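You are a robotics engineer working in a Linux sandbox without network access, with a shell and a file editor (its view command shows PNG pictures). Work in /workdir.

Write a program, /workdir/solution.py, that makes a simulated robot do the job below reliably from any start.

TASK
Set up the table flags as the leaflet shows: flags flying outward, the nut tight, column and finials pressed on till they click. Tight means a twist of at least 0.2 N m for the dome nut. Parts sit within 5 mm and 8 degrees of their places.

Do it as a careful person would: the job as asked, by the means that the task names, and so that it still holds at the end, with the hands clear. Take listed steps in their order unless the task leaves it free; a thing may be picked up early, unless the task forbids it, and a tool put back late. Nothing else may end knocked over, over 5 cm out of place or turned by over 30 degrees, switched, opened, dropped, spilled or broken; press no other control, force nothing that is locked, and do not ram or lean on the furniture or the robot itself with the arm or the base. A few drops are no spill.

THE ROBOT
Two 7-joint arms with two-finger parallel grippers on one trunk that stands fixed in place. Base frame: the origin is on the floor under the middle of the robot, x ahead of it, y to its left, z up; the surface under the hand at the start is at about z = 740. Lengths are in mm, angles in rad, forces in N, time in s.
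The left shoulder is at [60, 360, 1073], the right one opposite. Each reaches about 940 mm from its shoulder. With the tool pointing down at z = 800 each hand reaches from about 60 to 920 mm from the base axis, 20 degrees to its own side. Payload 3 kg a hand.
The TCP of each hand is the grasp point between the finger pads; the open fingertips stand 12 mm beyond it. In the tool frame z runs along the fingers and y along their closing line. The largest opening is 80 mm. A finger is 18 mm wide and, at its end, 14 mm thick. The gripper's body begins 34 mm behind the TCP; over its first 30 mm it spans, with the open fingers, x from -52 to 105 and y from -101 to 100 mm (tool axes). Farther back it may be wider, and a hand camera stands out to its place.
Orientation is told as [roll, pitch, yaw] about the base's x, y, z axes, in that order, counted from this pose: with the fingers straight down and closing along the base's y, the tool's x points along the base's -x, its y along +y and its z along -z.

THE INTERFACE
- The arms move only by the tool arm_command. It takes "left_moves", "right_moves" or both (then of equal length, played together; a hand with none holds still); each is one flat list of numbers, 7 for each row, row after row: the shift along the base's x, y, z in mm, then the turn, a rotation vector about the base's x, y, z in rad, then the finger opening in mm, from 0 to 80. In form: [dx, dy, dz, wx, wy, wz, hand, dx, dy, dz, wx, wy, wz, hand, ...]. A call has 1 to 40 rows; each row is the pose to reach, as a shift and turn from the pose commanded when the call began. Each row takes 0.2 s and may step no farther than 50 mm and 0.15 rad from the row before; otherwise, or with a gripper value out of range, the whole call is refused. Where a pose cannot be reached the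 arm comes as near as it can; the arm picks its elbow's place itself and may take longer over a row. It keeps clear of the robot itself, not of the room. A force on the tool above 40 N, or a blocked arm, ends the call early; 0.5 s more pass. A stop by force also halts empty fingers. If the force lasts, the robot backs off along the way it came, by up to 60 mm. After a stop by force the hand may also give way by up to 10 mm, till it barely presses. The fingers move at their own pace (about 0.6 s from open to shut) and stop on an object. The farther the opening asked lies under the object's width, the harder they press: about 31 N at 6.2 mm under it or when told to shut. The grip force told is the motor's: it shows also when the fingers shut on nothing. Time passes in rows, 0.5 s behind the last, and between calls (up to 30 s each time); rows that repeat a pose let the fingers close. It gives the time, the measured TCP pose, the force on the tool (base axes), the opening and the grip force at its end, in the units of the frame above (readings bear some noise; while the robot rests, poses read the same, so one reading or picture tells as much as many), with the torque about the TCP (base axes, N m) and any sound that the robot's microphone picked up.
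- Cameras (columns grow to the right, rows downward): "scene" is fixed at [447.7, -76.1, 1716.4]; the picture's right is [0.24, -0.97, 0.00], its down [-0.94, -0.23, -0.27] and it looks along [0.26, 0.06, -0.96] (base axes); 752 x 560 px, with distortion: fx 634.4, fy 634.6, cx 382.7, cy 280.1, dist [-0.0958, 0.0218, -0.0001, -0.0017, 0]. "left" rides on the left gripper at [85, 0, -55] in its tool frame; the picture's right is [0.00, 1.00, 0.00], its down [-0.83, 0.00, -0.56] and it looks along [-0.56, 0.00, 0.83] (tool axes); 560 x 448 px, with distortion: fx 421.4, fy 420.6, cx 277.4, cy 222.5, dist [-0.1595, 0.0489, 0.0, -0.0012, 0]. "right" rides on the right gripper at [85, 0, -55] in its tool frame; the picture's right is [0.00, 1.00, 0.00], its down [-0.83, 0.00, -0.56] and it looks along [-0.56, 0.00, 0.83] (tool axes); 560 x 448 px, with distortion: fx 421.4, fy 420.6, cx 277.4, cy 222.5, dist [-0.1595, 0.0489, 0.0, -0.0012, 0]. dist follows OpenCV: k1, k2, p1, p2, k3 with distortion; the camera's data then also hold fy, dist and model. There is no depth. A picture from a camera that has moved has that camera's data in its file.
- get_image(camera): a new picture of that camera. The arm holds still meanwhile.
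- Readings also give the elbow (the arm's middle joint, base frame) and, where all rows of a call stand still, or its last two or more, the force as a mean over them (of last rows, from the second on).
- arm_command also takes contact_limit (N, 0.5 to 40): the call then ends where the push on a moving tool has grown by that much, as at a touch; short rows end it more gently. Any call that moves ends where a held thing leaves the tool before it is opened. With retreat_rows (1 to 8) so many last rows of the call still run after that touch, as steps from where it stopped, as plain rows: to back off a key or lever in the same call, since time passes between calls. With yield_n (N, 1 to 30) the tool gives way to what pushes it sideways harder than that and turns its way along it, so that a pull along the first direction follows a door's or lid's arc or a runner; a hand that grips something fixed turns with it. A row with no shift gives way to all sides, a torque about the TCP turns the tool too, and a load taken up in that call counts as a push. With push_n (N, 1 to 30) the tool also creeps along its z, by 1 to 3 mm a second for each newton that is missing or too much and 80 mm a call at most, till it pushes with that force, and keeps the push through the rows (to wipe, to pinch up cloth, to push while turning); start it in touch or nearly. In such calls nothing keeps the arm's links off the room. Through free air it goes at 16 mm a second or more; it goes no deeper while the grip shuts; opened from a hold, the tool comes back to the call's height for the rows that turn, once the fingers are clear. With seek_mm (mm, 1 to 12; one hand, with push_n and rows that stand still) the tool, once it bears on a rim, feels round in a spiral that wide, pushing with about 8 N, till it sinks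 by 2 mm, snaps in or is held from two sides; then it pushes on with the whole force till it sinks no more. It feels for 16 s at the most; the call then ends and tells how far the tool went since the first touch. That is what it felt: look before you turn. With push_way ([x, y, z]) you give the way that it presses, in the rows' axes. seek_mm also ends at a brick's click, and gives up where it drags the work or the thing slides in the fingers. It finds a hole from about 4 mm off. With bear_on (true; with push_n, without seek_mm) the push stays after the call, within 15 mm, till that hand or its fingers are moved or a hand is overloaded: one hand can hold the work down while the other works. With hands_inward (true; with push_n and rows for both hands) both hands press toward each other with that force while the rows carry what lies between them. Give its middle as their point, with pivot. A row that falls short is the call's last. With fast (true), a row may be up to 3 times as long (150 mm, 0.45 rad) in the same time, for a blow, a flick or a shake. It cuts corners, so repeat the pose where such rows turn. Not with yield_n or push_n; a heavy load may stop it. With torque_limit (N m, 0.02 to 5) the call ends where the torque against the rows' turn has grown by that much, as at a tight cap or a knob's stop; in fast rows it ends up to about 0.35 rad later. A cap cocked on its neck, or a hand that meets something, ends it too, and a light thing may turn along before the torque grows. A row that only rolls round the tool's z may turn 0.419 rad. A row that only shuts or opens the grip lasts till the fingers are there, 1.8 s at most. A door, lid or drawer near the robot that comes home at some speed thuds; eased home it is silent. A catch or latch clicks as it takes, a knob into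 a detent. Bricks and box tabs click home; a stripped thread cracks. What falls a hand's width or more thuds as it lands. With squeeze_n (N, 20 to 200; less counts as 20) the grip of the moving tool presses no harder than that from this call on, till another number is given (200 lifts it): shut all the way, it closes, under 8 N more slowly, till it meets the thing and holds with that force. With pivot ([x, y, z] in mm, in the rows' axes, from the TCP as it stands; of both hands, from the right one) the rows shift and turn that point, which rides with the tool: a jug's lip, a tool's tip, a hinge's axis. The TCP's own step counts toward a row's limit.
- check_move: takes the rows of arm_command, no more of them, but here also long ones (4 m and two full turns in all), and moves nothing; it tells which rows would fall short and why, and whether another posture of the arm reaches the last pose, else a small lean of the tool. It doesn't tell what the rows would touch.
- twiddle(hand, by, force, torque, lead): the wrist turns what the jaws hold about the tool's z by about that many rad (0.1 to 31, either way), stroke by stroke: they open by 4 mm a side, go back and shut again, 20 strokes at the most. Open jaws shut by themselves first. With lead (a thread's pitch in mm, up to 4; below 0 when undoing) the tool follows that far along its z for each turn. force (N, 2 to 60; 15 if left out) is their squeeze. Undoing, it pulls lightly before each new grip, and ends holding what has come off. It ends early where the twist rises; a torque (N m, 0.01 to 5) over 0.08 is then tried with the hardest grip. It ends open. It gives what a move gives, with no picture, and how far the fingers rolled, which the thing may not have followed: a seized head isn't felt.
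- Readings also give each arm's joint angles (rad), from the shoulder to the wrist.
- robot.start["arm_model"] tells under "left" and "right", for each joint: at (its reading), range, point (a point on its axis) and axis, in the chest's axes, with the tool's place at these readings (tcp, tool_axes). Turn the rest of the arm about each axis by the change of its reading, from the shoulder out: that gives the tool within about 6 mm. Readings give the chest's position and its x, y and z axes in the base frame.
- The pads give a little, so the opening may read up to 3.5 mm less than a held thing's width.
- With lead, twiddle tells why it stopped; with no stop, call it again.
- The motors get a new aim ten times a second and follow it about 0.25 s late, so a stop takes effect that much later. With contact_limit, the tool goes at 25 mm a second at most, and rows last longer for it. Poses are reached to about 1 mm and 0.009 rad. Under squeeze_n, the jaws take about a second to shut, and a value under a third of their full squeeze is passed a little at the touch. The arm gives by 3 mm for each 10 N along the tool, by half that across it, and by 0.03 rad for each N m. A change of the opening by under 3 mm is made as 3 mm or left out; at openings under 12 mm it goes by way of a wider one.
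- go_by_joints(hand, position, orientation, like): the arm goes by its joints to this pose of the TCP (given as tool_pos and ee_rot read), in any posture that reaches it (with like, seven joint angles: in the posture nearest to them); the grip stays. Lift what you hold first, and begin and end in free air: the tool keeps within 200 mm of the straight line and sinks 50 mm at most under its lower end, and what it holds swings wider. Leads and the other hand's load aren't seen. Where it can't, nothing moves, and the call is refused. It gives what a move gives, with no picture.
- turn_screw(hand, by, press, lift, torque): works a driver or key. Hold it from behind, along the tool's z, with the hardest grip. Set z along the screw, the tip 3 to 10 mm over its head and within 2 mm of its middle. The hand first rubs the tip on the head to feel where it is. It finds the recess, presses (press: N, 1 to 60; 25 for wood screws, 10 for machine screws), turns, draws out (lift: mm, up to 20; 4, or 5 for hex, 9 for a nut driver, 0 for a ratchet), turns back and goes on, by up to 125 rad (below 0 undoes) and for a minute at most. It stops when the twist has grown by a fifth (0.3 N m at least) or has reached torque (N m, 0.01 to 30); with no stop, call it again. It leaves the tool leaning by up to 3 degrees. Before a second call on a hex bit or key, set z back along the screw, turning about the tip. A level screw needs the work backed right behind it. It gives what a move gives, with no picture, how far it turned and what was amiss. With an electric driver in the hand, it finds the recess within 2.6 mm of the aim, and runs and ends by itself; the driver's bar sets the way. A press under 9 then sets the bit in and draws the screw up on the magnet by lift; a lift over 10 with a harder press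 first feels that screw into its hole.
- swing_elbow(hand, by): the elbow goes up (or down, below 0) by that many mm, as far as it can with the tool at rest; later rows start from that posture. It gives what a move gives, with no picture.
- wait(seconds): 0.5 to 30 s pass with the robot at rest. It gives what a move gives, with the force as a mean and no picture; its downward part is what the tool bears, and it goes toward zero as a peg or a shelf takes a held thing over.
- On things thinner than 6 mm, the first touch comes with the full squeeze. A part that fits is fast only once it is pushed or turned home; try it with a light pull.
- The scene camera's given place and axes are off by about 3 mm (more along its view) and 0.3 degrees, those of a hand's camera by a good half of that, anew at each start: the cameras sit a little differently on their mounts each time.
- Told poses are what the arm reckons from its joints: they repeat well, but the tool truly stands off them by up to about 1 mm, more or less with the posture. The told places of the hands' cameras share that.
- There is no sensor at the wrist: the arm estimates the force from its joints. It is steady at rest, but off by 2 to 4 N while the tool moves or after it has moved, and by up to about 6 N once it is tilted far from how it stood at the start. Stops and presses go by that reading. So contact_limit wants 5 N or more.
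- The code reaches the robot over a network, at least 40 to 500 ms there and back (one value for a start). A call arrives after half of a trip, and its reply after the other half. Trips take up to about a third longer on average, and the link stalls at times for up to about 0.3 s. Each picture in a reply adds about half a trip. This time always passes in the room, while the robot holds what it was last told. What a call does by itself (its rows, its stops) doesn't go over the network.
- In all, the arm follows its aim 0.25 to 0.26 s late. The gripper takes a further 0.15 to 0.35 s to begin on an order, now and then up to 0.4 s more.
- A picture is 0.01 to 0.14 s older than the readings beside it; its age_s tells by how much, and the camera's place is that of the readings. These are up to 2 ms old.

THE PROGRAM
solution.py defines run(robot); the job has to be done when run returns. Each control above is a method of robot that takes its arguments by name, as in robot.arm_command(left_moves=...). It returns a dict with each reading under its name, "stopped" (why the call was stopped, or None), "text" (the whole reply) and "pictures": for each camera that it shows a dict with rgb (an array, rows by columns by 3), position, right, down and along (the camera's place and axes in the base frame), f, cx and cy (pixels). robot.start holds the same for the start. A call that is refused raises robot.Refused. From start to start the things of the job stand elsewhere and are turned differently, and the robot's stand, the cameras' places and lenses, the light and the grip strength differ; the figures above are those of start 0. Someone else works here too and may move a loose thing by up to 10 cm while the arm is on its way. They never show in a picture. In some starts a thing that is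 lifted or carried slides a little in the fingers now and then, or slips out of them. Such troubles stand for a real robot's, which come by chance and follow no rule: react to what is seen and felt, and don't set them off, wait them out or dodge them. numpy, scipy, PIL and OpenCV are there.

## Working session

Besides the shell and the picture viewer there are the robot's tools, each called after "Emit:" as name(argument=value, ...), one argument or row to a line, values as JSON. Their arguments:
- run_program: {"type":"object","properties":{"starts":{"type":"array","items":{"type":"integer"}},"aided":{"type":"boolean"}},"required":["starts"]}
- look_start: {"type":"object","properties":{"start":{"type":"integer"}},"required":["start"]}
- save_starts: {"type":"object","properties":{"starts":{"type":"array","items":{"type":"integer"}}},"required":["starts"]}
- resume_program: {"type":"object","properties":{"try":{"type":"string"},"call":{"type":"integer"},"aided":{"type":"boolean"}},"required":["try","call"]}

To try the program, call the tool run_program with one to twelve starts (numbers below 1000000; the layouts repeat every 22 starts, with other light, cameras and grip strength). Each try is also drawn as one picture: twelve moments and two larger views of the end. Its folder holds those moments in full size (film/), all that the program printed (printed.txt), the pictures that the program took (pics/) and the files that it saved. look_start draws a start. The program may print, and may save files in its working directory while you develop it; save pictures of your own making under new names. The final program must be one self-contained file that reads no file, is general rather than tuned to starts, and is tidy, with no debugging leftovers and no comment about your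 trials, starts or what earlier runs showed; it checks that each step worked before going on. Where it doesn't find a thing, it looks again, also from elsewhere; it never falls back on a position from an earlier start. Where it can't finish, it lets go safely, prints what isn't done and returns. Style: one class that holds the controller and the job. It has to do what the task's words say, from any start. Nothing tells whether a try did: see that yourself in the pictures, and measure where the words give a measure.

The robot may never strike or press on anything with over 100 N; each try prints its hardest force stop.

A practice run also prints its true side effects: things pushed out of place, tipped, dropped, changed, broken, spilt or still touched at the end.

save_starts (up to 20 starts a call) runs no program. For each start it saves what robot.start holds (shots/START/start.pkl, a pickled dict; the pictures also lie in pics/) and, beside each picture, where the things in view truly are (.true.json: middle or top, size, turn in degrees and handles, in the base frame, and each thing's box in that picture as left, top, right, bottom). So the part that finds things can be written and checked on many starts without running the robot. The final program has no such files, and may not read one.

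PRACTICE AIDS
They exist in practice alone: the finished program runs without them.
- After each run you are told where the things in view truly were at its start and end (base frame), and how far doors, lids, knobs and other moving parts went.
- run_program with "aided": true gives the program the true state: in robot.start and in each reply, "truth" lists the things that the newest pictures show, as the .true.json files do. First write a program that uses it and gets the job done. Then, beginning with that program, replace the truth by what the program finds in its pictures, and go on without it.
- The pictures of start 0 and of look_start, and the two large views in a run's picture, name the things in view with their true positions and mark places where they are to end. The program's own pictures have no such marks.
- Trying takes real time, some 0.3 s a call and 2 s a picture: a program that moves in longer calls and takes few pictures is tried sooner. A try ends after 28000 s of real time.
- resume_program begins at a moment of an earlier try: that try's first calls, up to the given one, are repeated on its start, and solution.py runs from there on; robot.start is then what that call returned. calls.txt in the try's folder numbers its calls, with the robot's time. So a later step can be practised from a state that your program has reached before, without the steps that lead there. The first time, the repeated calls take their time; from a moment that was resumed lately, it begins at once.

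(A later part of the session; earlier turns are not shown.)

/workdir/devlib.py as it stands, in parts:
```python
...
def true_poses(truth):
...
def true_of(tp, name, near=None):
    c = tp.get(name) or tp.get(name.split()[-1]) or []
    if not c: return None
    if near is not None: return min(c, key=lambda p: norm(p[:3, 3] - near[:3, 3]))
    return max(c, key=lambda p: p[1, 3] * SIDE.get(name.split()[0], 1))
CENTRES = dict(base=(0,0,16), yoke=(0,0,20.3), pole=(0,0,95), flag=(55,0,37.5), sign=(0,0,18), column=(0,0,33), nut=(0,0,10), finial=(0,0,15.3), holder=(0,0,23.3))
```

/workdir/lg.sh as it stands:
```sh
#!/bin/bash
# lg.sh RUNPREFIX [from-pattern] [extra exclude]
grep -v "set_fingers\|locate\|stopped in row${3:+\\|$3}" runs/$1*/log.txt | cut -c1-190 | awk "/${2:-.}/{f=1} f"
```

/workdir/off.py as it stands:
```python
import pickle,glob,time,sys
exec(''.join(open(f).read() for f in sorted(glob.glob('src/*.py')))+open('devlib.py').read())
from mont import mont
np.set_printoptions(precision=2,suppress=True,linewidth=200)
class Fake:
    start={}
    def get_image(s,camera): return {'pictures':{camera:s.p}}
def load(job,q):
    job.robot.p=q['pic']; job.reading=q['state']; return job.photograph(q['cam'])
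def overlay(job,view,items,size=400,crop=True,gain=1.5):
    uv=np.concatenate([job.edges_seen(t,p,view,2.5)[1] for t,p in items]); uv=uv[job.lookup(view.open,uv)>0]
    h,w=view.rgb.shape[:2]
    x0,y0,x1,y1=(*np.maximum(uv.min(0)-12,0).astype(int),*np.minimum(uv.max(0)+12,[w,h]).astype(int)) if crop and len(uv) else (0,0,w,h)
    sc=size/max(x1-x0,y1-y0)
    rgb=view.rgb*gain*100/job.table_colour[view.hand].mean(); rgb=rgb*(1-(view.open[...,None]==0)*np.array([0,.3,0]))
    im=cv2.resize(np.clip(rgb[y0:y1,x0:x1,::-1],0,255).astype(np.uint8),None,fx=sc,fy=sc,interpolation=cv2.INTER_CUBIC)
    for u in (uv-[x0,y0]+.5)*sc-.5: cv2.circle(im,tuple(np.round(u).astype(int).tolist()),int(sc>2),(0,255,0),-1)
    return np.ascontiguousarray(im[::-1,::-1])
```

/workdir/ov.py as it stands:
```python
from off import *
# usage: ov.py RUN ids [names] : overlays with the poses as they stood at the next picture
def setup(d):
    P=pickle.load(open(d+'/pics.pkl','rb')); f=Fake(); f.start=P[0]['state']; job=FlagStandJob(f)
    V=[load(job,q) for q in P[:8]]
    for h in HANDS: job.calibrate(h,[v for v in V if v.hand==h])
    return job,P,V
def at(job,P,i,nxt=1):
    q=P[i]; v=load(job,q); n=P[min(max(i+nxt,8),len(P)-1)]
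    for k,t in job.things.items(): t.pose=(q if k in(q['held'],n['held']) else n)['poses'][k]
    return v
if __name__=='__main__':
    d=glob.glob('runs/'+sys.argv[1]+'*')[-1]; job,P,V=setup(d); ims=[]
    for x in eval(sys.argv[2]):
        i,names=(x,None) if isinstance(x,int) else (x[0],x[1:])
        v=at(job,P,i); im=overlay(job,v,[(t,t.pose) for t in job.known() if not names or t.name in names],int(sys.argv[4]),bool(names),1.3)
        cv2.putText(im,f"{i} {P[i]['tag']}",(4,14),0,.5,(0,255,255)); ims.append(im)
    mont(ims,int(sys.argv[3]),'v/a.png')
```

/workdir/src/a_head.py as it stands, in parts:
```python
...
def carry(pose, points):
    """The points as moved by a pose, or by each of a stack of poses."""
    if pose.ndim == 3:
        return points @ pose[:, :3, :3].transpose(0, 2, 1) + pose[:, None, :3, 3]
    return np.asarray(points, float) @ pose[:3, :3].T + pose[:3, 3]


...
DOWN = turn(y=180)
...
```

View /workdir/v/a.png

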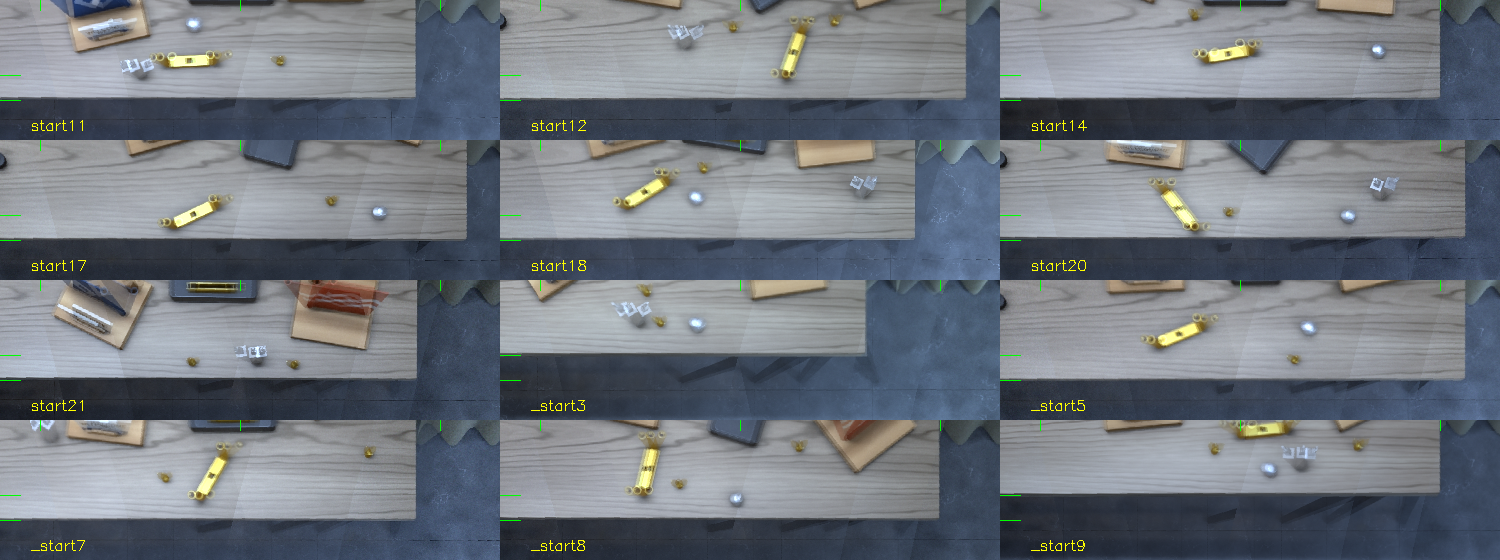

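```bash
cd /workdir && ./lg.sh 024_start5 "install.left flag" | head -32; echo; ./lg.sh 024_start5 "install.sign" | head -34
```

```text
[295 p42 t589] install(left flag)
[295 p42 t589] pick(left flag, plan(left,5.0,tilt 0))
    [299 p43 t598] refresh(left flag, [rec]) -> True  left flag s=0.71 err [-1.  -0.1 -2.7] 0.0
    [299 p43 t598] feel(left, [742.7 141.8 837.4]/93, 10, 4) -> False  [2.3, -0.3, 1.3] -0.08 29.2 0.0 [742.7 142.  836.9]
    [301 p44 t601] refresh(left flag, [rec,rec]) -> True  left flag s=0.68 err [-0.9 -1.7 -5.5] -0.1
    [301 p44 t601] feel(left, [742.8 140.8 817.3]/93, 10, 4) -> False  [1.8, -0.6, -0.3] -0.24 29.2 0.1 [742.9 141.3 817. ]
    [303 p44 t604] feel(left, [742.6 146.3 862.9]/93, 20, 3) -> False  [1.2, -2.2, 0.5] -0.15 11.5 40.2 [742.5 145.6 862.9]
[304 p44 t608] insert(left, left flag, [-0. -0.  0.]/0)
    [309 p46 t616] refit_grip(left, left flag, [rec,rec]) -> False  left flag s=0.65 err [ 1.  -3.4 -6.8] -0.5 [-0.2, -2.7, -0.4] -0.08 11.5 40.2 [ 701.9   57.2 1072.4]
    [309 p46 t616] refresh(left pole, [rec,rec]) -> True  left pole s=0.43 err [-1.6  1.  -0.9] 0.1
    [304 p44 t608] line_up(left, left flag, [-0. -0.  0.]/0) -> [681.1  14.1 906. ]/105  [-0.2, -2.7, -0.4] -0.08 11.5 40.2 [ 701.9   57.2 1072.4]
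    [312 p46 t620] feel(left, [ 671.3   46.3 1053.3]/105, 7, 1) -> False  [0.6, -1.8, -0.1] -0.15 11.5 39.6 [ 671.4   46.4 1053.1]
    [313 p46 t622] feel(left, [676.3  29.4 975.2]/105, 7, 4) -> False  [-1.3, 1.4, 2.8] -0.07 11.5 40.0 [676.3  30.3 975.9]
    [314 p46 t627] feel(left, [676.7  28.1 968.9]/105, 7, 1) -> False  [0.2, 2.5, 0.7] -0.1 11.5 40.4 [676.7  27.4 968.6]
    [309 p46 t616] lower(left, left flag, [681.1  14.1 906. ]/105) -> -1.95  [0.2, 2.5, 0.7] -0.1 11.5 40.4 [676.7  27.4 968.6]
[315 p46 t629] let_go(left, 28, [ 674.1   36.3 1009.6]/104)
    [318 p47 t633] refresh(left flag, [rec]) -> False 
[318 p47 t633] install(right flag)
[318 p47 t633] pick(right flag, plan(right,5.9,tilt 0))
    [323 p48 t646] refresh(right flag, [rec]) -> True  right flag s=0.67 err [-1.4  2.1 -2. ] -0.5
    [323 p48 t646] feel(right, [ 742.  -213.3  837.4]/-78, 10, 4) -> False  [-0.7, -1.6, 0.5] 0.16 28.3 0.1 [ 741.9 -212.7  836.6]
    [325 p49 t648] refresh(right flag, [rec,rec]) -> True  right flag s=0.58 err [-1.5  2.5 -2.8] -0.3
    [325 p49 t648] feel(right, [ 741.7 -212.6  817.4]/-77, 10, 4) -> False  [-0.7, -3.1, 1.0] 0.09 28.3 0.1 [ 742.1 -213.   817.7]
    [327 p49 t652] feel(right, [ 742.5 -215.8  863.5]/-77, 20, 3) -> False  [-1.6, -0.6, -1.2] 0.06 11.5 39.7 [ 742.2 -215.5  863.1]
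[328 p49 t655] insert(right, right flag, [ 0. -0.  0.]/-0)
    [333 p51 t662] refit_grip(right, right flag, [rec,rec]) -> False  right flag s=0.49 err [-1.8  1.5 -1.9] 0.0 [-1.3, -1.4, 1.0] 0.06 11.5 40.1 [ 698.9 -159.1 1071.7]
    [333 p51 t662] refresh(right pole, [rec,rec]) -> True  right pole s=0.50 err [-1.4  0.6 -0.6] 0.1
    [328 p49 t655] line_up(right, right flag, [ 0. -0.  0.]/-0) -> [ 720.9 -113.5  906.3]/-75  [-1.3, -1.4, 1.0] 0.06 11.5 40.1 [ 698.9 -159.1 1071.7]
    [336 p51 t666] feel(right, [ 730.3 -146.2 1053.6]/-75, 7, 1) -> False  [-1.4, -0.7, 0.7] -0.01 11.5 39.9 [ 730.  -146.  1054.1]
    [337 p51 t668] feel(right, [ 725.2 -129.1  975.6]/-75, 7, 4) -> True  [-0.7, 0.3, -0.6] 0.13 11.5 39.7 [ 729.3 -144.  1045.3]
    [333 p51 t662] lower(right, right flag, [ 720.9 -113.5  906.3]/-75) -> 76.34  [-0.7, 0.3, -0.6] 0.13 11.5 39.7 [ 729.3 -144.  1045.3]
    [338 p51 t670] press(right, right flag, [ 720.9 -113.5  906.3]/-75, 8) -> False  [-0.7, 1.8, 2.7] 0.18 11.5 40.2 [ 726.5 -135.  1000.3]

[437 p62 t802] install(sign)
[437 p62 t802] pick(sign, plan(left,2.0,tilt 0))
    [441 p63 t814] refresh(sign, [rec]) -> True  sign s=0.77 err [-1.5  1.2 -0. ] -0.0
    [441 p63 t814] feel(left, [693.5 190.2 813. ]/93, 10, 4) -> False  [1.6, -2.4, 0.0] -0.08 21.6 0.1 [694.2 190.1 812.7]
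    [443 p64 t816] refresh(sign, [rec,rec]) -> True  sign s=0.73 err [-1.4  1.2 -0. ] -0.1
    [443 p64 t816] feel(left, [693.6 190.2 793. ]/93, 10, 4) -> False  [0.8, -1.3, 1.2] -0.04 21.6 0.1 [693.4 190.5 793.6]
    [445 p64 t819] feel(left, [693.6 190.5 815.8]/93, 20, 3) -> False  [2.0, -2.5, 0.6] -0.19 4.8 40.1 [693.9 191.5 815.7]
[446 p64 t821] insert(left, sign, [0. 0. 0.]/0)
    [452 p66 t834] refit_grip(left, sign, [rec,rec]) -> False  sign s=0.73 err [-0.9  1.2 -0.7] -0.2 [0.4, -1.4, -1.3] -0.11 4.7 39.5 [657.9 -62.2 824.9]
    [452 p66 t834] refresh(base, [rec,rec]) -> True  base s=0.40 err [ 0.2  3.3 -0. ] -0.5
    [446 p64 t821] line_up(left, sign, [0. 0. 0.]/0) -> [659.2 -57.4 758. ]/-77  [0.4, -1.4, -1.3] -0.11 4.7 39.5 [657.9 -62.2 824.9]
    [455 p66 t838] feel(left, [659.1 -57.  805.6]/104, 7, 1) -> False  [-1.5, -3.3, 6.1] -0.13 4.7 39.8 [659.4 -56.8 808.8]
    [456 p66 t841] feel(left, [659.1 -57.  804.6]/104, 7, 1) -> True  [2.5, -2.8, 0.7] -0.07 4.7 39.7 [659.2 -57.3 809. ]
    [452 p66 t834] lower(left, sign, [659.2 -57.4 758. ]/-77) -> 9.41  [2.5, -2.8, 0.7] -0.07 4.7 39.7 [659.2 -57.3 809. ]
    [457 p66 t842] press(left, sign, [659.2 -57.4 758. ]/-77, 8) -> False  [-0.8, -0.5, 8.7] -0.1 4.7 39.8 [660.5 -57.1 808.7]
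    [468 p66 t852] feel(left, [659.4 -58.3 805.6]/104, 7, 1) -> True  [1.0, -2.7, 1.5] -0.12 4.7 40.0 [659.9 -58.7 808.9]
    [465 p66 t849] lower(left, sign, [659.5 -58.6 758. ]/-77) -> 9.31  [1.0, -2.7, 1.5] -0.12 4.7 40.0 [659.9 -58.7 808.9]
    [469 p66 t855] press(left, sign, [659.5 -58.6 758. ]/-77, 8) -> False  [1.4, -2.7, 6.6] -0.16 4.7 39.9 [659.9 -59.  808.6]
    [477 p66 t862] feel(left, [658.8 -55.8 805.6]/104, 7, 1) -> False  [-0.9, -2.8, 4.5] -0.13 4.7 40.0 [658.4 -56.5 808. ]
    [478 p66 t864] feel(left, [658.8 -55.8 804.6]/104, 7, 1) -> False  [-1.9, -4.3, 10.0] -0.25 4.7 39.8 [658.6 -56.6 808. ]
    [479 p66 t866] feel(left, [658.8 -55.8 802.6]/104, 7, 1) -> True  [0.1, -2.7, 2.3] -0.14 4.8 39.8 [659.1 -56.9 807.8]
    [474 p66 t859] lower(left, sign, [658.9 -56.1 758. ]/-77) -> 8.20  [0.1, -2.7, 2.3] -0.14 4.8 39.8 [659.1 -56.9 807.8]
    [480 p66 t868] press(left, sign, [658.9 -56.1 758. ]/-77, 8) -> False  [-1.6, -2.2, 7.5] -0.19 4.8 40.0 [659.  -56.2 807.7]
    [488 p66 t875] feel(left, [660.4 -56.7 805.6]/104, 7, 1) -> False  [-0.6, -1.7, 5.2] -0.11 4.8 39.9 [661.  -57.2 809.3]
    [489 p66 t877] feel(left, [660.4 -56.7 804.6]/104, 7, 1) -> True  [1.3, -3.2, 1.8] -0.09 4.7 40.2 [661.  -57.4 809.2]
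    [485 p66 t872] lower(left, sign, [660.4 -57.1 758. ]/-77) -> 9.60  [1.3, -3.2, 1.8] -0.09 4.7 40.2 [661.  -57.4 809.2]
    [490 p66 t879] press(left, sign, [660.4 -57.1 758. ]/-77, 8) -> False  [1.4, -1.8, 9.6] -0.1 4.7 39.8 [661.1 -57.2 808.6]
    [501 p66 t888] feel(left, [657.8 -57.3 805.6]/104, 7, 1) -> True  [1.9, -1.2, 0.8] -0.14 4.7 39.5 [657.6 -57.2 808.4]
    [498 p66 t886] lower(left, sign, [657.9 -57.7 758. ]/-77) -> 8.80  [1.9, -1.2, 0.8] -0.14 4.7 39.5 [657.6 -57.2 808.4]
    [502 p66 t891] press(left, sign, [657.9 -57.7 758. ]/-77, 8) -> False  [0.4, 0.1, 7.1] -0.06 4.7 40.1 [657.9 -57.2 808.3]
    [510 p68 t898] refit_grip(left, sign, [rec,rec]) -> False  sign s=0.78 err [-1.   0.8  0.2] -0.3 [1.8, -3.0, 0.9] -0.14 4.7 40.0 [658.9 -56.9 824.7]
    [510 p68 t898] refresh(base, [rec,rec]) -> True  base s=0.41 err [ 0.2  3.  -0. ] -0.5
    [506 p66 t894] line_up(left, sign, [0. 0. 0.]/0) -> [659.1 -57.7 758. ]/-76  [1.8, -3.0, 0.9] -0.14 4.7 40.0 [658.9 -56.9 824.7]
    [513 p68 t902] feel(left, [659.  -57.5 805.5]/103, 7, 1) -> True  [1.5, -3.1, 0.9] -0.13 4.7 40.5 [659.  -57.8 809.3]
```

```bash
cd /workdir && ./lg.sh 024_start18 "screw_on" "roll(left, -\|roll(right, -" | head -75
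```

```text
[134 p28 t299] screw_on(left)
    [134 p28 t299] roll(left, 270.20, 22, 0.75) -> [269.53,False]  [1.1, -2.2, 0.6] 0.02 24.7 23.2 [720.8  22.2 833.6]
    [139 p28 t309] roll(left, 276.00, 22, 0.77) -> [276.12,False]  [-0.1, -0.3, 0.9] 0.09 25.2 23.4 [721.2  21.9 832.6]
    [144 p28 t319] roll(left, 276.00, 22, 0.77) -> [276.29,False]  [-1.1, 0.3, 4.1] 0.06 25.2 23.6 [721.   22.1 831.9]
    [149 p28 t329] roll(left, 276.00, 22, 0.77) -> [276.29,False]  [0.3, -0.2, 3.6] -0.09 25.2 22.4 [721.3  21.8 831.7]
    [154 p28 t339] roll(left, 276.00, 22, 0.77) -> [276.29,False]  [1.6, -2.9, 2.6] 0.03 24.7 22.9 [720.4  21.4 829.7]
    [159 p28 t349] roll(left, 276.00, 22, 0.77) -> [276.06,False]  [-3.0, 0.9, 2.7] -0.05 24.7 22.6 [720.1  21.6 829.6]
    [164 p28 t361] roll(left, 276.00, 22, 0.77) -> [276.41,False]  [-3.3, -1.0, 1.2] -0.14 25.2 23.0 [719.8  21.7 828.4]
    [169 p28 t372] roll(left, 163.01, 22, 0.45) -> [163.52,False]  [-1.9, -3.2, -0.6] -0.03 25.4 22.9 [719.8  20.9 828.1]
    [170 p28 t374] roll(left, 60, 3, 0.17) -> [59.88,False]  [-3.8, -3.9, 2.5] 0.11 25.4 23.4 [719.5  21.3 828. ]
    [171 p28 t380] roll(left, 52.41, 3, 0.15) -> [45.05,True]  [1.2, -1.0, 0.5] -0.06 24.7 22.9 [720.5  21.4 827.7]
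    [176 p28 t390] roll(left, 27.37, 3, 0.08) -> [20.80,True]  [-1.8, -1.2, 1.4] 0.01 24.7 22.7 [721.   21.7 828.6]
    [181 p28 t397] roll(left, 26.34, 3, 0.07) -> [18.91,True]  [-1.4, -1.7, 2.0] 0.01 24.7 23.0 [720.4  21.9 828.6]
[182 p28 t400] let_go(left, 41, [720.4  21.9 870.6]/-23)
    [185 p29 t403] refresh(nut, [rec]) -> True  nut s=0.44 err [ 1.1  0.7 -0. ] 0.0
[185 p29 t403] install(left pole)
[185 p29 t403] pick(left pole, plan(left,3.4,tilt 10))
    [190 p30 t417] refresh(left pole, [rec]) -> True  left pole s=0.43 err [-0.4  0.9 -0. ] 0.3
    [190 p30 t417] feel(left, [802.5 204.3 937.1]/164, 10, 4) -> False  [0.1, 0.0, 1.8] 0.1 21.6 0.0 [802.3 205.  936.3]
    [192 p31 t419] refresh(left pole, [rec,rec]) -> True  left pole s=0.47 err [-0.2  0.9 -0.1] 0.3
    [192 p31 t419] feel(left, [805.9 203.8 917.4]/164, 10, 4) -> False  [0.1, -1.5, 3.1] -0.01 21.6 0.0 [806.2 203.6 918.4]
    [194 p31 t422] feel(left, [806.6 202.9 954.3]/164, 20, 3) -> False  [1.2, -1.0, -0.5] -0.08 5.5 23.0 [806.6 202.7 954.2]
[195 p31 t425] insert(left, left pole, [ 0. -0.  0.]/-75)
    [201 p33 t433] refit_grip(left, left pole, [rec,rec]) -> False  left pole s=0.54 err [ 0.6  1.3 -0.1] 0.2 [-1.6, 0.3, 0.8] 0.09 5.5 23.1 [ 771.6  131.3 1011.5]
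    [201 p33 t433] refresh(yoke, [rec,rec]) -> True  yoke s=0.68 err [ 0.5  0.8 -0.7] -0.4
    [195 p31 t425] line_up(left, left pole, [ 0. -0.  0.]/-75) -> [741.5  60.9 808.6]/-15  [-1.6, 0.3, 0.8] 0.09 5.5 23.1 [ 771.6  131.3 1011.5]
    [204 p33 t437] feel(left, [760.5  96.4 999.5]/167, 7, 1) -> False  [2.0, -0.7, -0.6] 0.11 5.5 23.5 [759.9  96.3 999.4]
    [205 p33 t440] feel(left, [758.1  92.1 976. ]/167, 7, 4) -> False  [0.0, -2.9, -0.2] 0.27 5.5 22.8 [758.3  92.3 976.1]
    [206 p33 t442] feel(left, [757.4  90.9 969.6]/167, 7, 1) -> False  [1.5, -1.0, 2.5] 0.12 5.5 22.9 [757.4  91.1 971.3]
    [201 p33 t433] lower(left, left pole, [741.5  60.9 808.6]/-15) -> 0.16  [1.5, -1.0, 2.5] 0.12 5.5 22.9 [757.4  91.1 971.3]
[207 p33 t444] let_go(left, 22, [ 761.7   98.7 1012.4]/167)
    [210 p34 t447] refresh(left pole, [rec]) -> True  left pole s=0.48 err [ 0.   1.4 -0.6] -0.4
[210 p34 t447] install(right pole)
[210 p34 t447] pick(right pole, plan(right,1.5,tilt 0))
    [214 p35 t457] refresh(right pole, [rec]) -> True  right pole s=0.46 err [ 0.1  1.4 -0.1] 0.4
    [214 p35 t457] feel(right, [ 764.1 -136.7  937.4]/-159, 10, 4) -> False  [0.3, 1.6, -0.1] 0.01 21.6 0.0 [ 763.7 -136.4  937.7]
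    [216 p36 t459] refresh(right pole, [rec,rec]) -> True  right pole s=0.46 err [ 0.4  1.1 -0.1] 0.4
    [216 p36 t459] feel(right, [ 764.1 -136.6  917.4]/-159, 10, 4) -> False  [1.3, 2.2, 0.6] 0.25 21.6 0.1 [ 764.8 -137.1  917.3]
    [218 p36 t463] feel(right, [ 765.1 -138.   953.3]/-158, 20, 3) -> False  [2.6, 1.4, -0.3] -0.07 5.5 22.9 [ 765.1 -137.6  953.2]
[219 p36 t466] insert(right, right pole, [0. 0. 0.]/150)
    [223 p38 t470] refit_grip(right, right pole, [rec,rec]) -> False  right pole s=0.56 err [ 0.2  1.7 -0.4] 0.2 [-1.1, 1.4, 0.2] -0.06 5.5 23.3 [ 658.5  -25.9 1020.6]
    [223 p38 t470] refresh(yoke, [rec,rec]) -> True  yoke s=0.76 err [ 1.   0.6 -0.7] -0.7
    [219 p36 t466] line_up(right, right pole, [0. 0. 0.]/150) -> [697.7 -17.3 808.6]/30  [-1.1, 1.4, 0.2] -0.06 5.5 23.3 [ 658.5  -25.9 1020.6]
    [226 p38 t474] feel(right, [678.1 -52.1 998.9]/-150, 7, 1) -> False  [1.5, 2.9, -1.5] -0.03 5.5 22.7 [678.2 -52.5 999.5]
    [227 p38 t476] feel(right, [680.6 -47.8 975.4]/-150, 7, 4) -> False  [-0.3, 1.5, -0.7] 0.09 5.5 22.5 [680.3 -47.4 974.6]
    [228 p38 t478] feel(right, [681.2 -46.6 969.1]/-150, 7, 1) -> False  [-0.3, 1.6, 1.5] -0.02 5.5 23.4 [681.  -47.3 970.5]
    [223 p38 t470] lower(right, right pole, [697.7 -17.3 808.6]/30) -> 0.06  [-0.3, 1.6, 1.5] -0.02 5.5 23.4 [681.  -47.3 970.5]
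[229 p38 t480] let_go(right, 22, [ 676.7  -54.8 1011.6]/-150)
    [232 p39 t483] refresh(right pole, [rec]) -> True  right pole s=0.51 err [ 0.3  0.8 -0.7] 0.3
[232 p39 t483] install(left flag)
[232 p39 t483] pick(left flag, plan(left,12.4,tilt 0))
    [236 p40 t493] refresh(left flag, [rec]) -> True  left flag s=0.64 err [ 0.9  0.4 -1.9] 0.0
    [236 p40 t493] feel(left, [753.7 190.1 837.4]/104, 10, 4) -> False  [0.3, -2.1, 2.6] 0.13 27.6 0.1 [753.6 190.  837.7]
    [238 p41 t496] refresh(left flag, [rec,rec]) -> True  left flag s=0.59 err [ 1.  -0.3 -2.7] 0.0
    [238 p41 t496] feel(left, [753.9 189.  817.4]/104, 10, 4) -> False  [0.8, -0.5, 0.6] 0.2 27.6 0.1 [754.3 188.9 817.7]
    [240 p41 t499] feel(left, [753.7 191.4 863.7]/104, 20, 3) -> False  [1.4, -0.1, -0.2] -0.1 11.8 22.8 [754.1 191.8 863.3]
[241 p41 t503] insert(left, left flag, [0. 0. 0.]/0)
    [245 p43 t509] refit_grip(left, left flag, [rec,rec]) -> True  left flag s=0.16 err [ 4.1  8.6 14. ] 0.4 [-0.2, -0.4, 0.1] 0.03 10.8 23.6 [ 771.1  110.6 1071.9]
    [245 p43 t509] refresh(left pole, [rec,rec]) -> True  left pole s=0.41 err [-0.8  2.9 -0.7] 0.3
    [241 p41 t503] line_up(left, left flag, [0. 0. 0.]/0) -> [752.7  79.9 906.1]/60  [-0.2, -0.4, 0.1] 0.03 10.8 23.6 [ 771.1  110.6 1071.9]
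    [248 p43 t513] feel(left, [ 770.2  109.5 1062.4]/61, 7, 1) -> True  [1.0, -0.2, 4.5] -0.03 11.0 23.2 [ 772.1  112.4 1074.2]
    [245 p43 t509] lower(left, left flag, [752.7  79.9 906.1]/60) -> 97.26  [1.0, -0.2, 4.5] -0.03 11.0 23.2 [ 772.1  112.4 1074.2]
    [249 p43 t515] press(left, left flag, [752.7  79.9 906.1]/60, 8) -> False  [6.7, 7.3, 19.8] 0.0 10.8 23.0 [ 771.5  113.8 1069.7]
    [270 p43 t533] feel(left, [ 770.8  110.6 1062.2]/61, 7, 1) -> True  [3.0, -0.5, 3.3] 0.03 10.8 23.7 [ 771.8  112.7 1071. ]
    [267 p43 t530] lower(left, left flag, [753.4  81.  905.9]/60) -> 94.16  [3.0, -0.5, 3.3] 0.03 10.8 23.7 [ 771.8  112.7 1071. ]
    [271 p43 t535] press(left, left flag, [753.4  81.  905.9]/60, 8) -> False  [5.1, 3.0, 15.7] 0.01 10.8 23.0 [ 770.8  112.6 1070.6]
    [283 p43 t545] feel(left, [ 769.5  108.4 1062.7]/61, 7, 1) -> True  [2.5, -2.0, 1.5] 0.0 10.8 23.4 [ 770.7  110.1 1072.3]
    [280 p43 t542] lower(left, left flag, [752.1  78.8 906.4]/60) -> 94.82  [2.5, -2.0, 1.5] 0.0 10.8 23.4 [ 770.7  110.1 1072.3]
    [284 p43 t547] press(left, left flag, [752.1  78.8 906.4]/60, 8) -> False  [2.8, 2.2, 11.5] -0.05 10.8 22.9 [ 770.6  109.9 1072. ]
    [296 p43 t557] feel(left, [ 769.1  110.1 1062.4]/61, 7, 1) -> True  [0.5, -0.2, 1.7] -0.02 10.8 22.8 [ 770.1  112.3 1072.7]
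    [293 p43 t554] lower(left, left flag, [751.6  80.5 906.1]/60) -> 95.56  [0.5, -0.2, 1.7] -0.02 10.8 22.8 [ 770.1  112.3 1072.7]
    [297 p43 t559] press(left, left flag, [751.6  80.5 906.1]/60, 8) -> False  [2.6, 0.7, 10.4] 0.12 10.8 23.5 [ 770.4  112.2 1071.9]
    [306 p43 t567] feel(left, [ 771.3  108.8 1062.4]/61, 7, 1) -> False  [-0.5, 0.0, -0.1] 0.13 10.8 23.2 [ 771.9  109.2 1063.1]
    [307 p43 t570] feel(left, [762.8  93.7 984.4]/61, 7, 4) -> True  [0.7, -4.7, 2.0] 0.01 10.6 23.5 [ 765.5   99.6 1021.2]
    [303 p43 t564] lower(left, left flag, [753.9  79.2 906.1]/60) -> 42.40  [0.7, -4.7, 2.0] 0.01 10.6 23.5 [ 765.5   99.6 1021.2]
```

```bash
cd /workdir && export OMP_NUM_THREADS=1 OPENBLAS_NUM_THREADS=1; python3 ov.py 024_start18 "[41,42,43,44]" 4 480; cp v/a.png v/b.png; python3 ov.py 024_start5 "[43,44,45,46]" 4 480; python3 -c "
import cv2,numpy as np; cv2.imwrite('v/a.png',np.vstack([cv2.imread('v/b.png'),cv2.imread('v/a.png')]))"; grep -h "refit_grip" runs/024_*/log.txt | awk '{print $0}' | sed 's/.*refit_grip(\(left\|right\), //; s/, \[rec,rec\])//' | cut -c1-75 | sort | awk '{printf "%s%s", $0, (NR%2? " | ":"\n")}' | sed 's/ -> / /g; s/\(left\|right\) //g; s/False  [a-z]* /F /g' | sed 's/ \[[-0-9.]*,[^|]*//g' | paste - - 
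```

```text
column F s=0.37 err [ 0.2  1.5 -0.4] 0.2| column F s=0.39 err [ 0.4 -0.4  0.6] -0.3	column F s=0.40 err [-1.6 -0.1 -0.2] -0.3| column F s=0.44 err [ 0.3 -1.7  0.1] -0.3
column F s=0.45 err [-0.4 -1.8  0.3] -0.4| column F s=0.46 err [-0.  -0.8  0.5] 0.3	column F s=0.47 err [-0.1 -0.2  0.5] 0.0| column F s=0.48 err [1.7 1.9 0.2] 0.3
column F s=0.55 err [ 0.1 -0.1  0.5] -0.2| column F s=0.58 err [-0.7 -1.2 -0.2] 0.0	finial F s=0.36 err [-1.1  0.6 -0.5] 0.1| finial F s=0.37 err [-0.1 -0.6 -0.1] 0.3
finial F s=0.38 err [ 0.2 -0.7 -0.8] -0.4| finial F s=0.39 err [ 0.1 -0.9 -0.6] -0.4	finial F s=0.39 err [-0.2 -0.7 -1.1] -0.2| finial F s=0.41 err [-0.  -0.5 -1.2] -0.4
finial F s=0.42 err [-1.1  1.3 -1. ] 0.3| finial F s=0.43 err [ 0.3  1.  -0.1] -0.3	flag F s=0.02 err [-2.9 34.2 22. ] 26.4| flag F s=0.53 err [ 0.9 -1.3 -2.1] 0.2
flag F s=0.56 err [ 0.3 -0.8 -1.9] 0.4| flag F s=0.60 err [ 0.7 -1.  -0.6] -0.3	flag F s=0.62 err [ 0.  -0.2  0.8] 0.4| flag F s=0.63 err [ 0.   0.9 -0.8] -0.0
flag F s=0.63 err [ 1.7 -1.8 -2.6] 0.3| flag F s=0.65 err [ 1.  -3.4 -6.8] -0.5	flag F s=0.66 err [ 0.4 -2.9 -3.8] -0.0| flag True  flag s=0.16 err [ 4.1  8.6 14. ] 0.4
pole F s=0.54 err [ 0.6  1.3 -0.1] 0.2| pole F s=0.54 err [ 0.9 -0.1 -0.8] 0.0	pole F s=0.55 err [-1.1  0.7 -0.4] -0.1| pole F s=0.58 err [ 0.4  0.3 -0.1] 0.2
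pole F s=0.59 err [-0.3 -0.6 -0.8] 0.1| pole F s=0.62 err [-0.2 -0.  -0.5] -0.2	pole F s=0.62 err [-0.5 -0.2  0.3] 0.3| pole F s=0.64 err [ 0.1 -1.   0.2] -0.4
pole F s=0.64 err [ 0.2 -0.7  0.1] 0.4| nut F s=0.29 err [-0.7 -0.6 -0.2] -0.2	nut F s=0.32 err [-0.1  0.6  0.1] 0.2| nut F s=0.32 err [2.  1.8 0.4] -0.0
nut F s=0.33 err [ 0.4 -1.1  0.4] -0.1| nut F s=0.33 err [ 1.  -1.4  0.1] -0.1	nut F s=0.33 err [-1.4 -0.7  0.2] -0.5| nut F s=0.36 err [-0.   0.8  0.8] 0.2
nut F s=0.36 err [-0.6 -0.5  0.1] -0.2| nut F s=0.38 err [0.2 0.6 1.1] -0.1	finial F s=0.38 err [ 1.3 -0.4 -0.8] 0.4| finial F s=0.38 err [-0.8 -0.1 -0.5] 0.3
finial F s=0.40 err [ 0.3 -1.4 -1.1] 0.2| finial F s=0.41 err [ 0.2 -1.4 -0.3] -0.3	finial F s=0.41 err [-1.6 -1.2 -1. ] 0.5| finial F s=0.50 err [0.8 1.1 0.2] 0.4
finial F s=0.55 err [-0.3  1.3 -0.3] -0.5| flag F s=0.40 err [ 1.4 -0.7 -0.2] 0.9	flag F s=0.49 err [-1.8  1.5 -1.9] 0.0| flag F s=0.54 err [-1.6 -1.1  0.4] 0.5
flag F s=0.56 err [-0.4  2.2 -1.4] -0.5| flag F s=0.61 err [ 0.1  0.4 -1. ] -0.5	flag F s=0.68 err [ 0.1 -2.4  1. ] -0.4| flag F s=0.72 err [ 2.4  1.9 -0.4] 1.9
flag True  flag s=0.56 err [  0.5   1.5 -11.2] -0.5| pole F s=0.54 err [-1.3  0.3 -0.3] 0.4	pole F s=0.56 err [ 0.2  1.7 -0.4] 0.2| pole F s=0.57 err [-0.4  0.8 -0.6] 0.4
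pole F s=0.61 err [ 0.3 -1.6 -1. ] -0.4| pole F s=0.61 err [ 2.8  1.2 -0.8] 0.2	pole F s=0.62 err [ 0.6 -0.4  0.2] -0.3| pole F s=0.62 err [-1.5 -1.2 -1.2] 0.1
pole F s=0.63 err [-0.1 -1.4 -0.5] 0.2| pole True  pole s=0.29 err [ 0.6 -0.8 -1.2] -0.3	sign F s=0.66 err [-0.2  0.1 -0.2] 0.2| sign F s=0.72 err [ 0.1 -0.  -0.4] -0.1
sign F s=0.73 err [ 0.9 -0.4 -0.2] 0.2| sign F s=0.73 err [-0.9  1.2 -0.7] -0.2	sign F s=0.76 err [-0.2 -0.3 -0.5] 0.5| sign F s=0.77 err [ 0.9 -0.2  0.2] -0.0
sign F s=0.77 err [-0.2  0.3  0.2] -0.1| sign F s=0.78 err [-1.   0.8  0.2] -0.3	sign F s=0.81 err [ 0.1 -0.6 -0. ] 0.3| yoke F s=0.60 err [-0.4 -1.1  0.9] 0.8
yoke F s=0.61 err [-0.1  0.4 -0.8] -0.1| yoke F s=0.63 err [ 0.5 -0.3 -0.9] 0.6	yoke F s=0.63 err [-0.1  0.7  0.2] 0.5| yoke F s=0.67 err [ 0.7 -2.   0.6] 0.1
yoke F s=0.67 err [1.4 0.9 0.2] -0.3| yoke F s=0.68 err [-1.1 -1.7  0.1] 0.1	yoke F s=0.69 err [ 0.7 -1.8  0.6] -0.7| yoke F s=0.69 err [0.2 0.7 0.2] -0.0
yoke True  yoke s=0.55 err [-1.1  2.2  0.4] 0.1| 	
```

View /workdir/v/a.png

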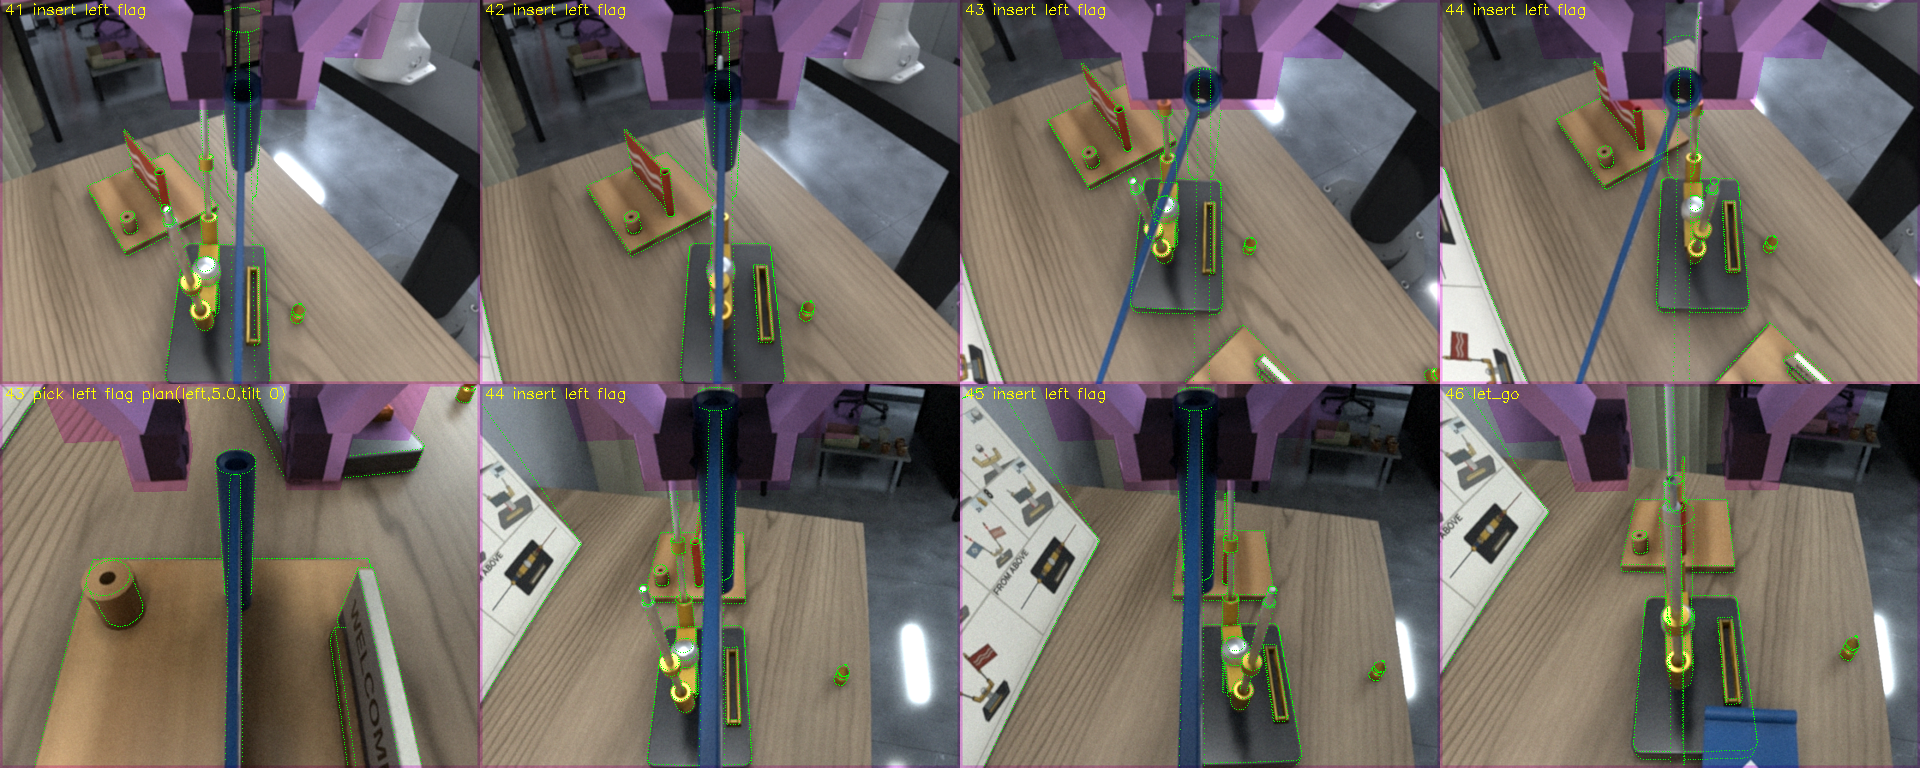

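```bash
cd /workdir && export OMP_NUM_THREADS=1 OPENBLAS_NUM_THREADS=1; cat > slid.py <<'E'
from ov import *
for d in sorted(sum([glob.glob('runs/'+p+'*') for p in sys.argv[1:]],[])):
    P=pickle.load(open(d+'/pics.pkl','rb')); n=0
    for i,q in enumerate(P):
        if q['held']:
            nm=q['held']; c=np.array(CENTRES[nm.split()[-1]]); pose=q['poses'][nm]; T=true_of(true_poses(q['truth']),nm,pose); n+=1
            if T is None: continue
            st=q['state']; R=Rotation.from_euler('xyz',st[q['cam']+'_ee_rot']).as_matrix()@DOWN[:3,:3]
            e=(carry(T,c)-carry(pose,c))@R
            if norm(e)>3: print(d[5:],i,nm,'true-est in tool',e,st[q['cam']+'_width'],st[q['cam']+'_gripper_force'])
E
python3 slid.py 021 024; grep -n "refit_grip.*True" runs/024*/log.txt | cut -c1-150; python3 - <<'E'
import pickle
P=pickle.load(open('/workdir/runs/024_start18/pics.pkl','rb'))
for i in (40,41,43): print([t for t in P[i]['truth'] if t['name']=='blue flag'])
E
```

```text
024_start11 41 left flag true-est in tool [ 1.72  0.05 -3.01] 11.5 29.1
024_start12 36 right pole true-est in tool [0.35 1.32 9.54] 4.8 44.1
024_start12 37 right pole true-est in tool [-0.34  1.06  9.3 ] 4.8 44.1
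024_start12 41 left flag true-est in tool [ 2.07  0.03 -2.42] 11.4 44.0
024_start12 42 left flag true-est in tool [ 1.42 -0.04 -2.79] 11.4 43.7
024_start14 63 left flag true-est in tool [ 2.4   0.09 -4.07] 11.5 26.7
024_start14 64 left flag true-est in tool [ 1.48 -0.91 -3.61] 11.5 26.7
024_start18 41 left flag true-est in tool [-16.41   1.17  37.12] 10.8 23.2
024_start18 42 left flag true-est in tool [-16.22   1.23  36.78] 10.8 23.6
024_start18 43 left flag true-est in tool [-28.52  19.99  20.46] 10.6 22.7
024_start18 44 left flag true-est in tool [-28.38  19.53  20.67] 10.6 23.0
024_start20 26 nut true-est in tool [1.97 2.51 0.08] 25.2 29.9
024_start20 27 nut true-est in tool [1.94 2.34 0.09] 25.2 30.0
024_start20 41 left flag true-est in tool [ 1.77 -1.75 -2.71] 11.5 30.1
024_start20 42 left flag true-est in tool [ 1.71 -1.71 -2.38] 11.5 29.8
024_start20 46 right flag true-est in tool [-0.65 -3.32 -0.47] 11.5 29.7
024_start20 47 right flag true-est in tool [-0.95 -2.92 -1.13] 11.5 30.1
024_start3 46 right flag true-est in tool [ 1.73 -1.3  -2.99] 11.6 39.1
024_start3 47 right flag true-est in tool [ 1.81 -1.44 -3.4 ] 11.6 39.2
024_start5 44 left flag true-est in tool [ 0.55  0.06 -6.24] 11.5 39.9
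024_start5 45 left flag true-est in tool [ 1.7   0.23 -6.08] 11.5 40.2
024_start5 49 right flag true-est in tool [ 2.39 -0.72 -3.27] 11.5 39.9
024_start5 50 right flag true-est in tool [ 2.3  -1.28 -3.46] 11.5 40.1
runs/024_start12/log.txt:194:    [223 p38 t471] refit_grip(right, right pole, [rec,rec]) -> True  right pole s=0.29 err [ 0.6 -0.8 -1.2] -0.3 [0.5, -1
runs/024_start18/log.txt:210:    [245 p43 t509] refit_grip(left, left flag, [rec,rec]) -> True  left flag s=0.16 err [ 4.1  8.6 14. ] 0.4 [-0.2, -0.4,
runs/024_start21/log.txt:248:    [305 p51 t618] refit_grip(right, right flag, [rec,rec]) -> True  right flag s=0.56 err [  0.5   1.5 -11.2] -0.5 [0.8,
runs/024_start5/log.txt:92:    [113 p23 t264] refit_grip(left, yoke, [rec,rec]) -> True  yoke s=0.55 err [-1.1  2.2  0.4] 0.1 [1.2, -2.0, -1.9] -0.1 1
[{'name': 'blue flag', 'centre': [740.0, 241.0, 789.0], 'size': [122.0, 12.0, 75.0], 'yaw': 104.0, 'tilt': 0, 'foot_top_z': [752.0, 827.0]}]
[{'name': 'blue flag', 'centre': [754.0, 147.0, 999.0], 'size': [122.0, 12.0, 75.0], 'yaw': 59.0, 'tilt': 36, 'foot_top_z': [933.0, 1065.0]}]
[{'name': 'blue flag', 'centre': [768.0, 136.0, 1012.0], 'size': [122.0, 12.0, 75.0], 'yaw': 35.0, 'tilt': 44, 'foot_top_z': [944.0, 1080.0]}]
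```

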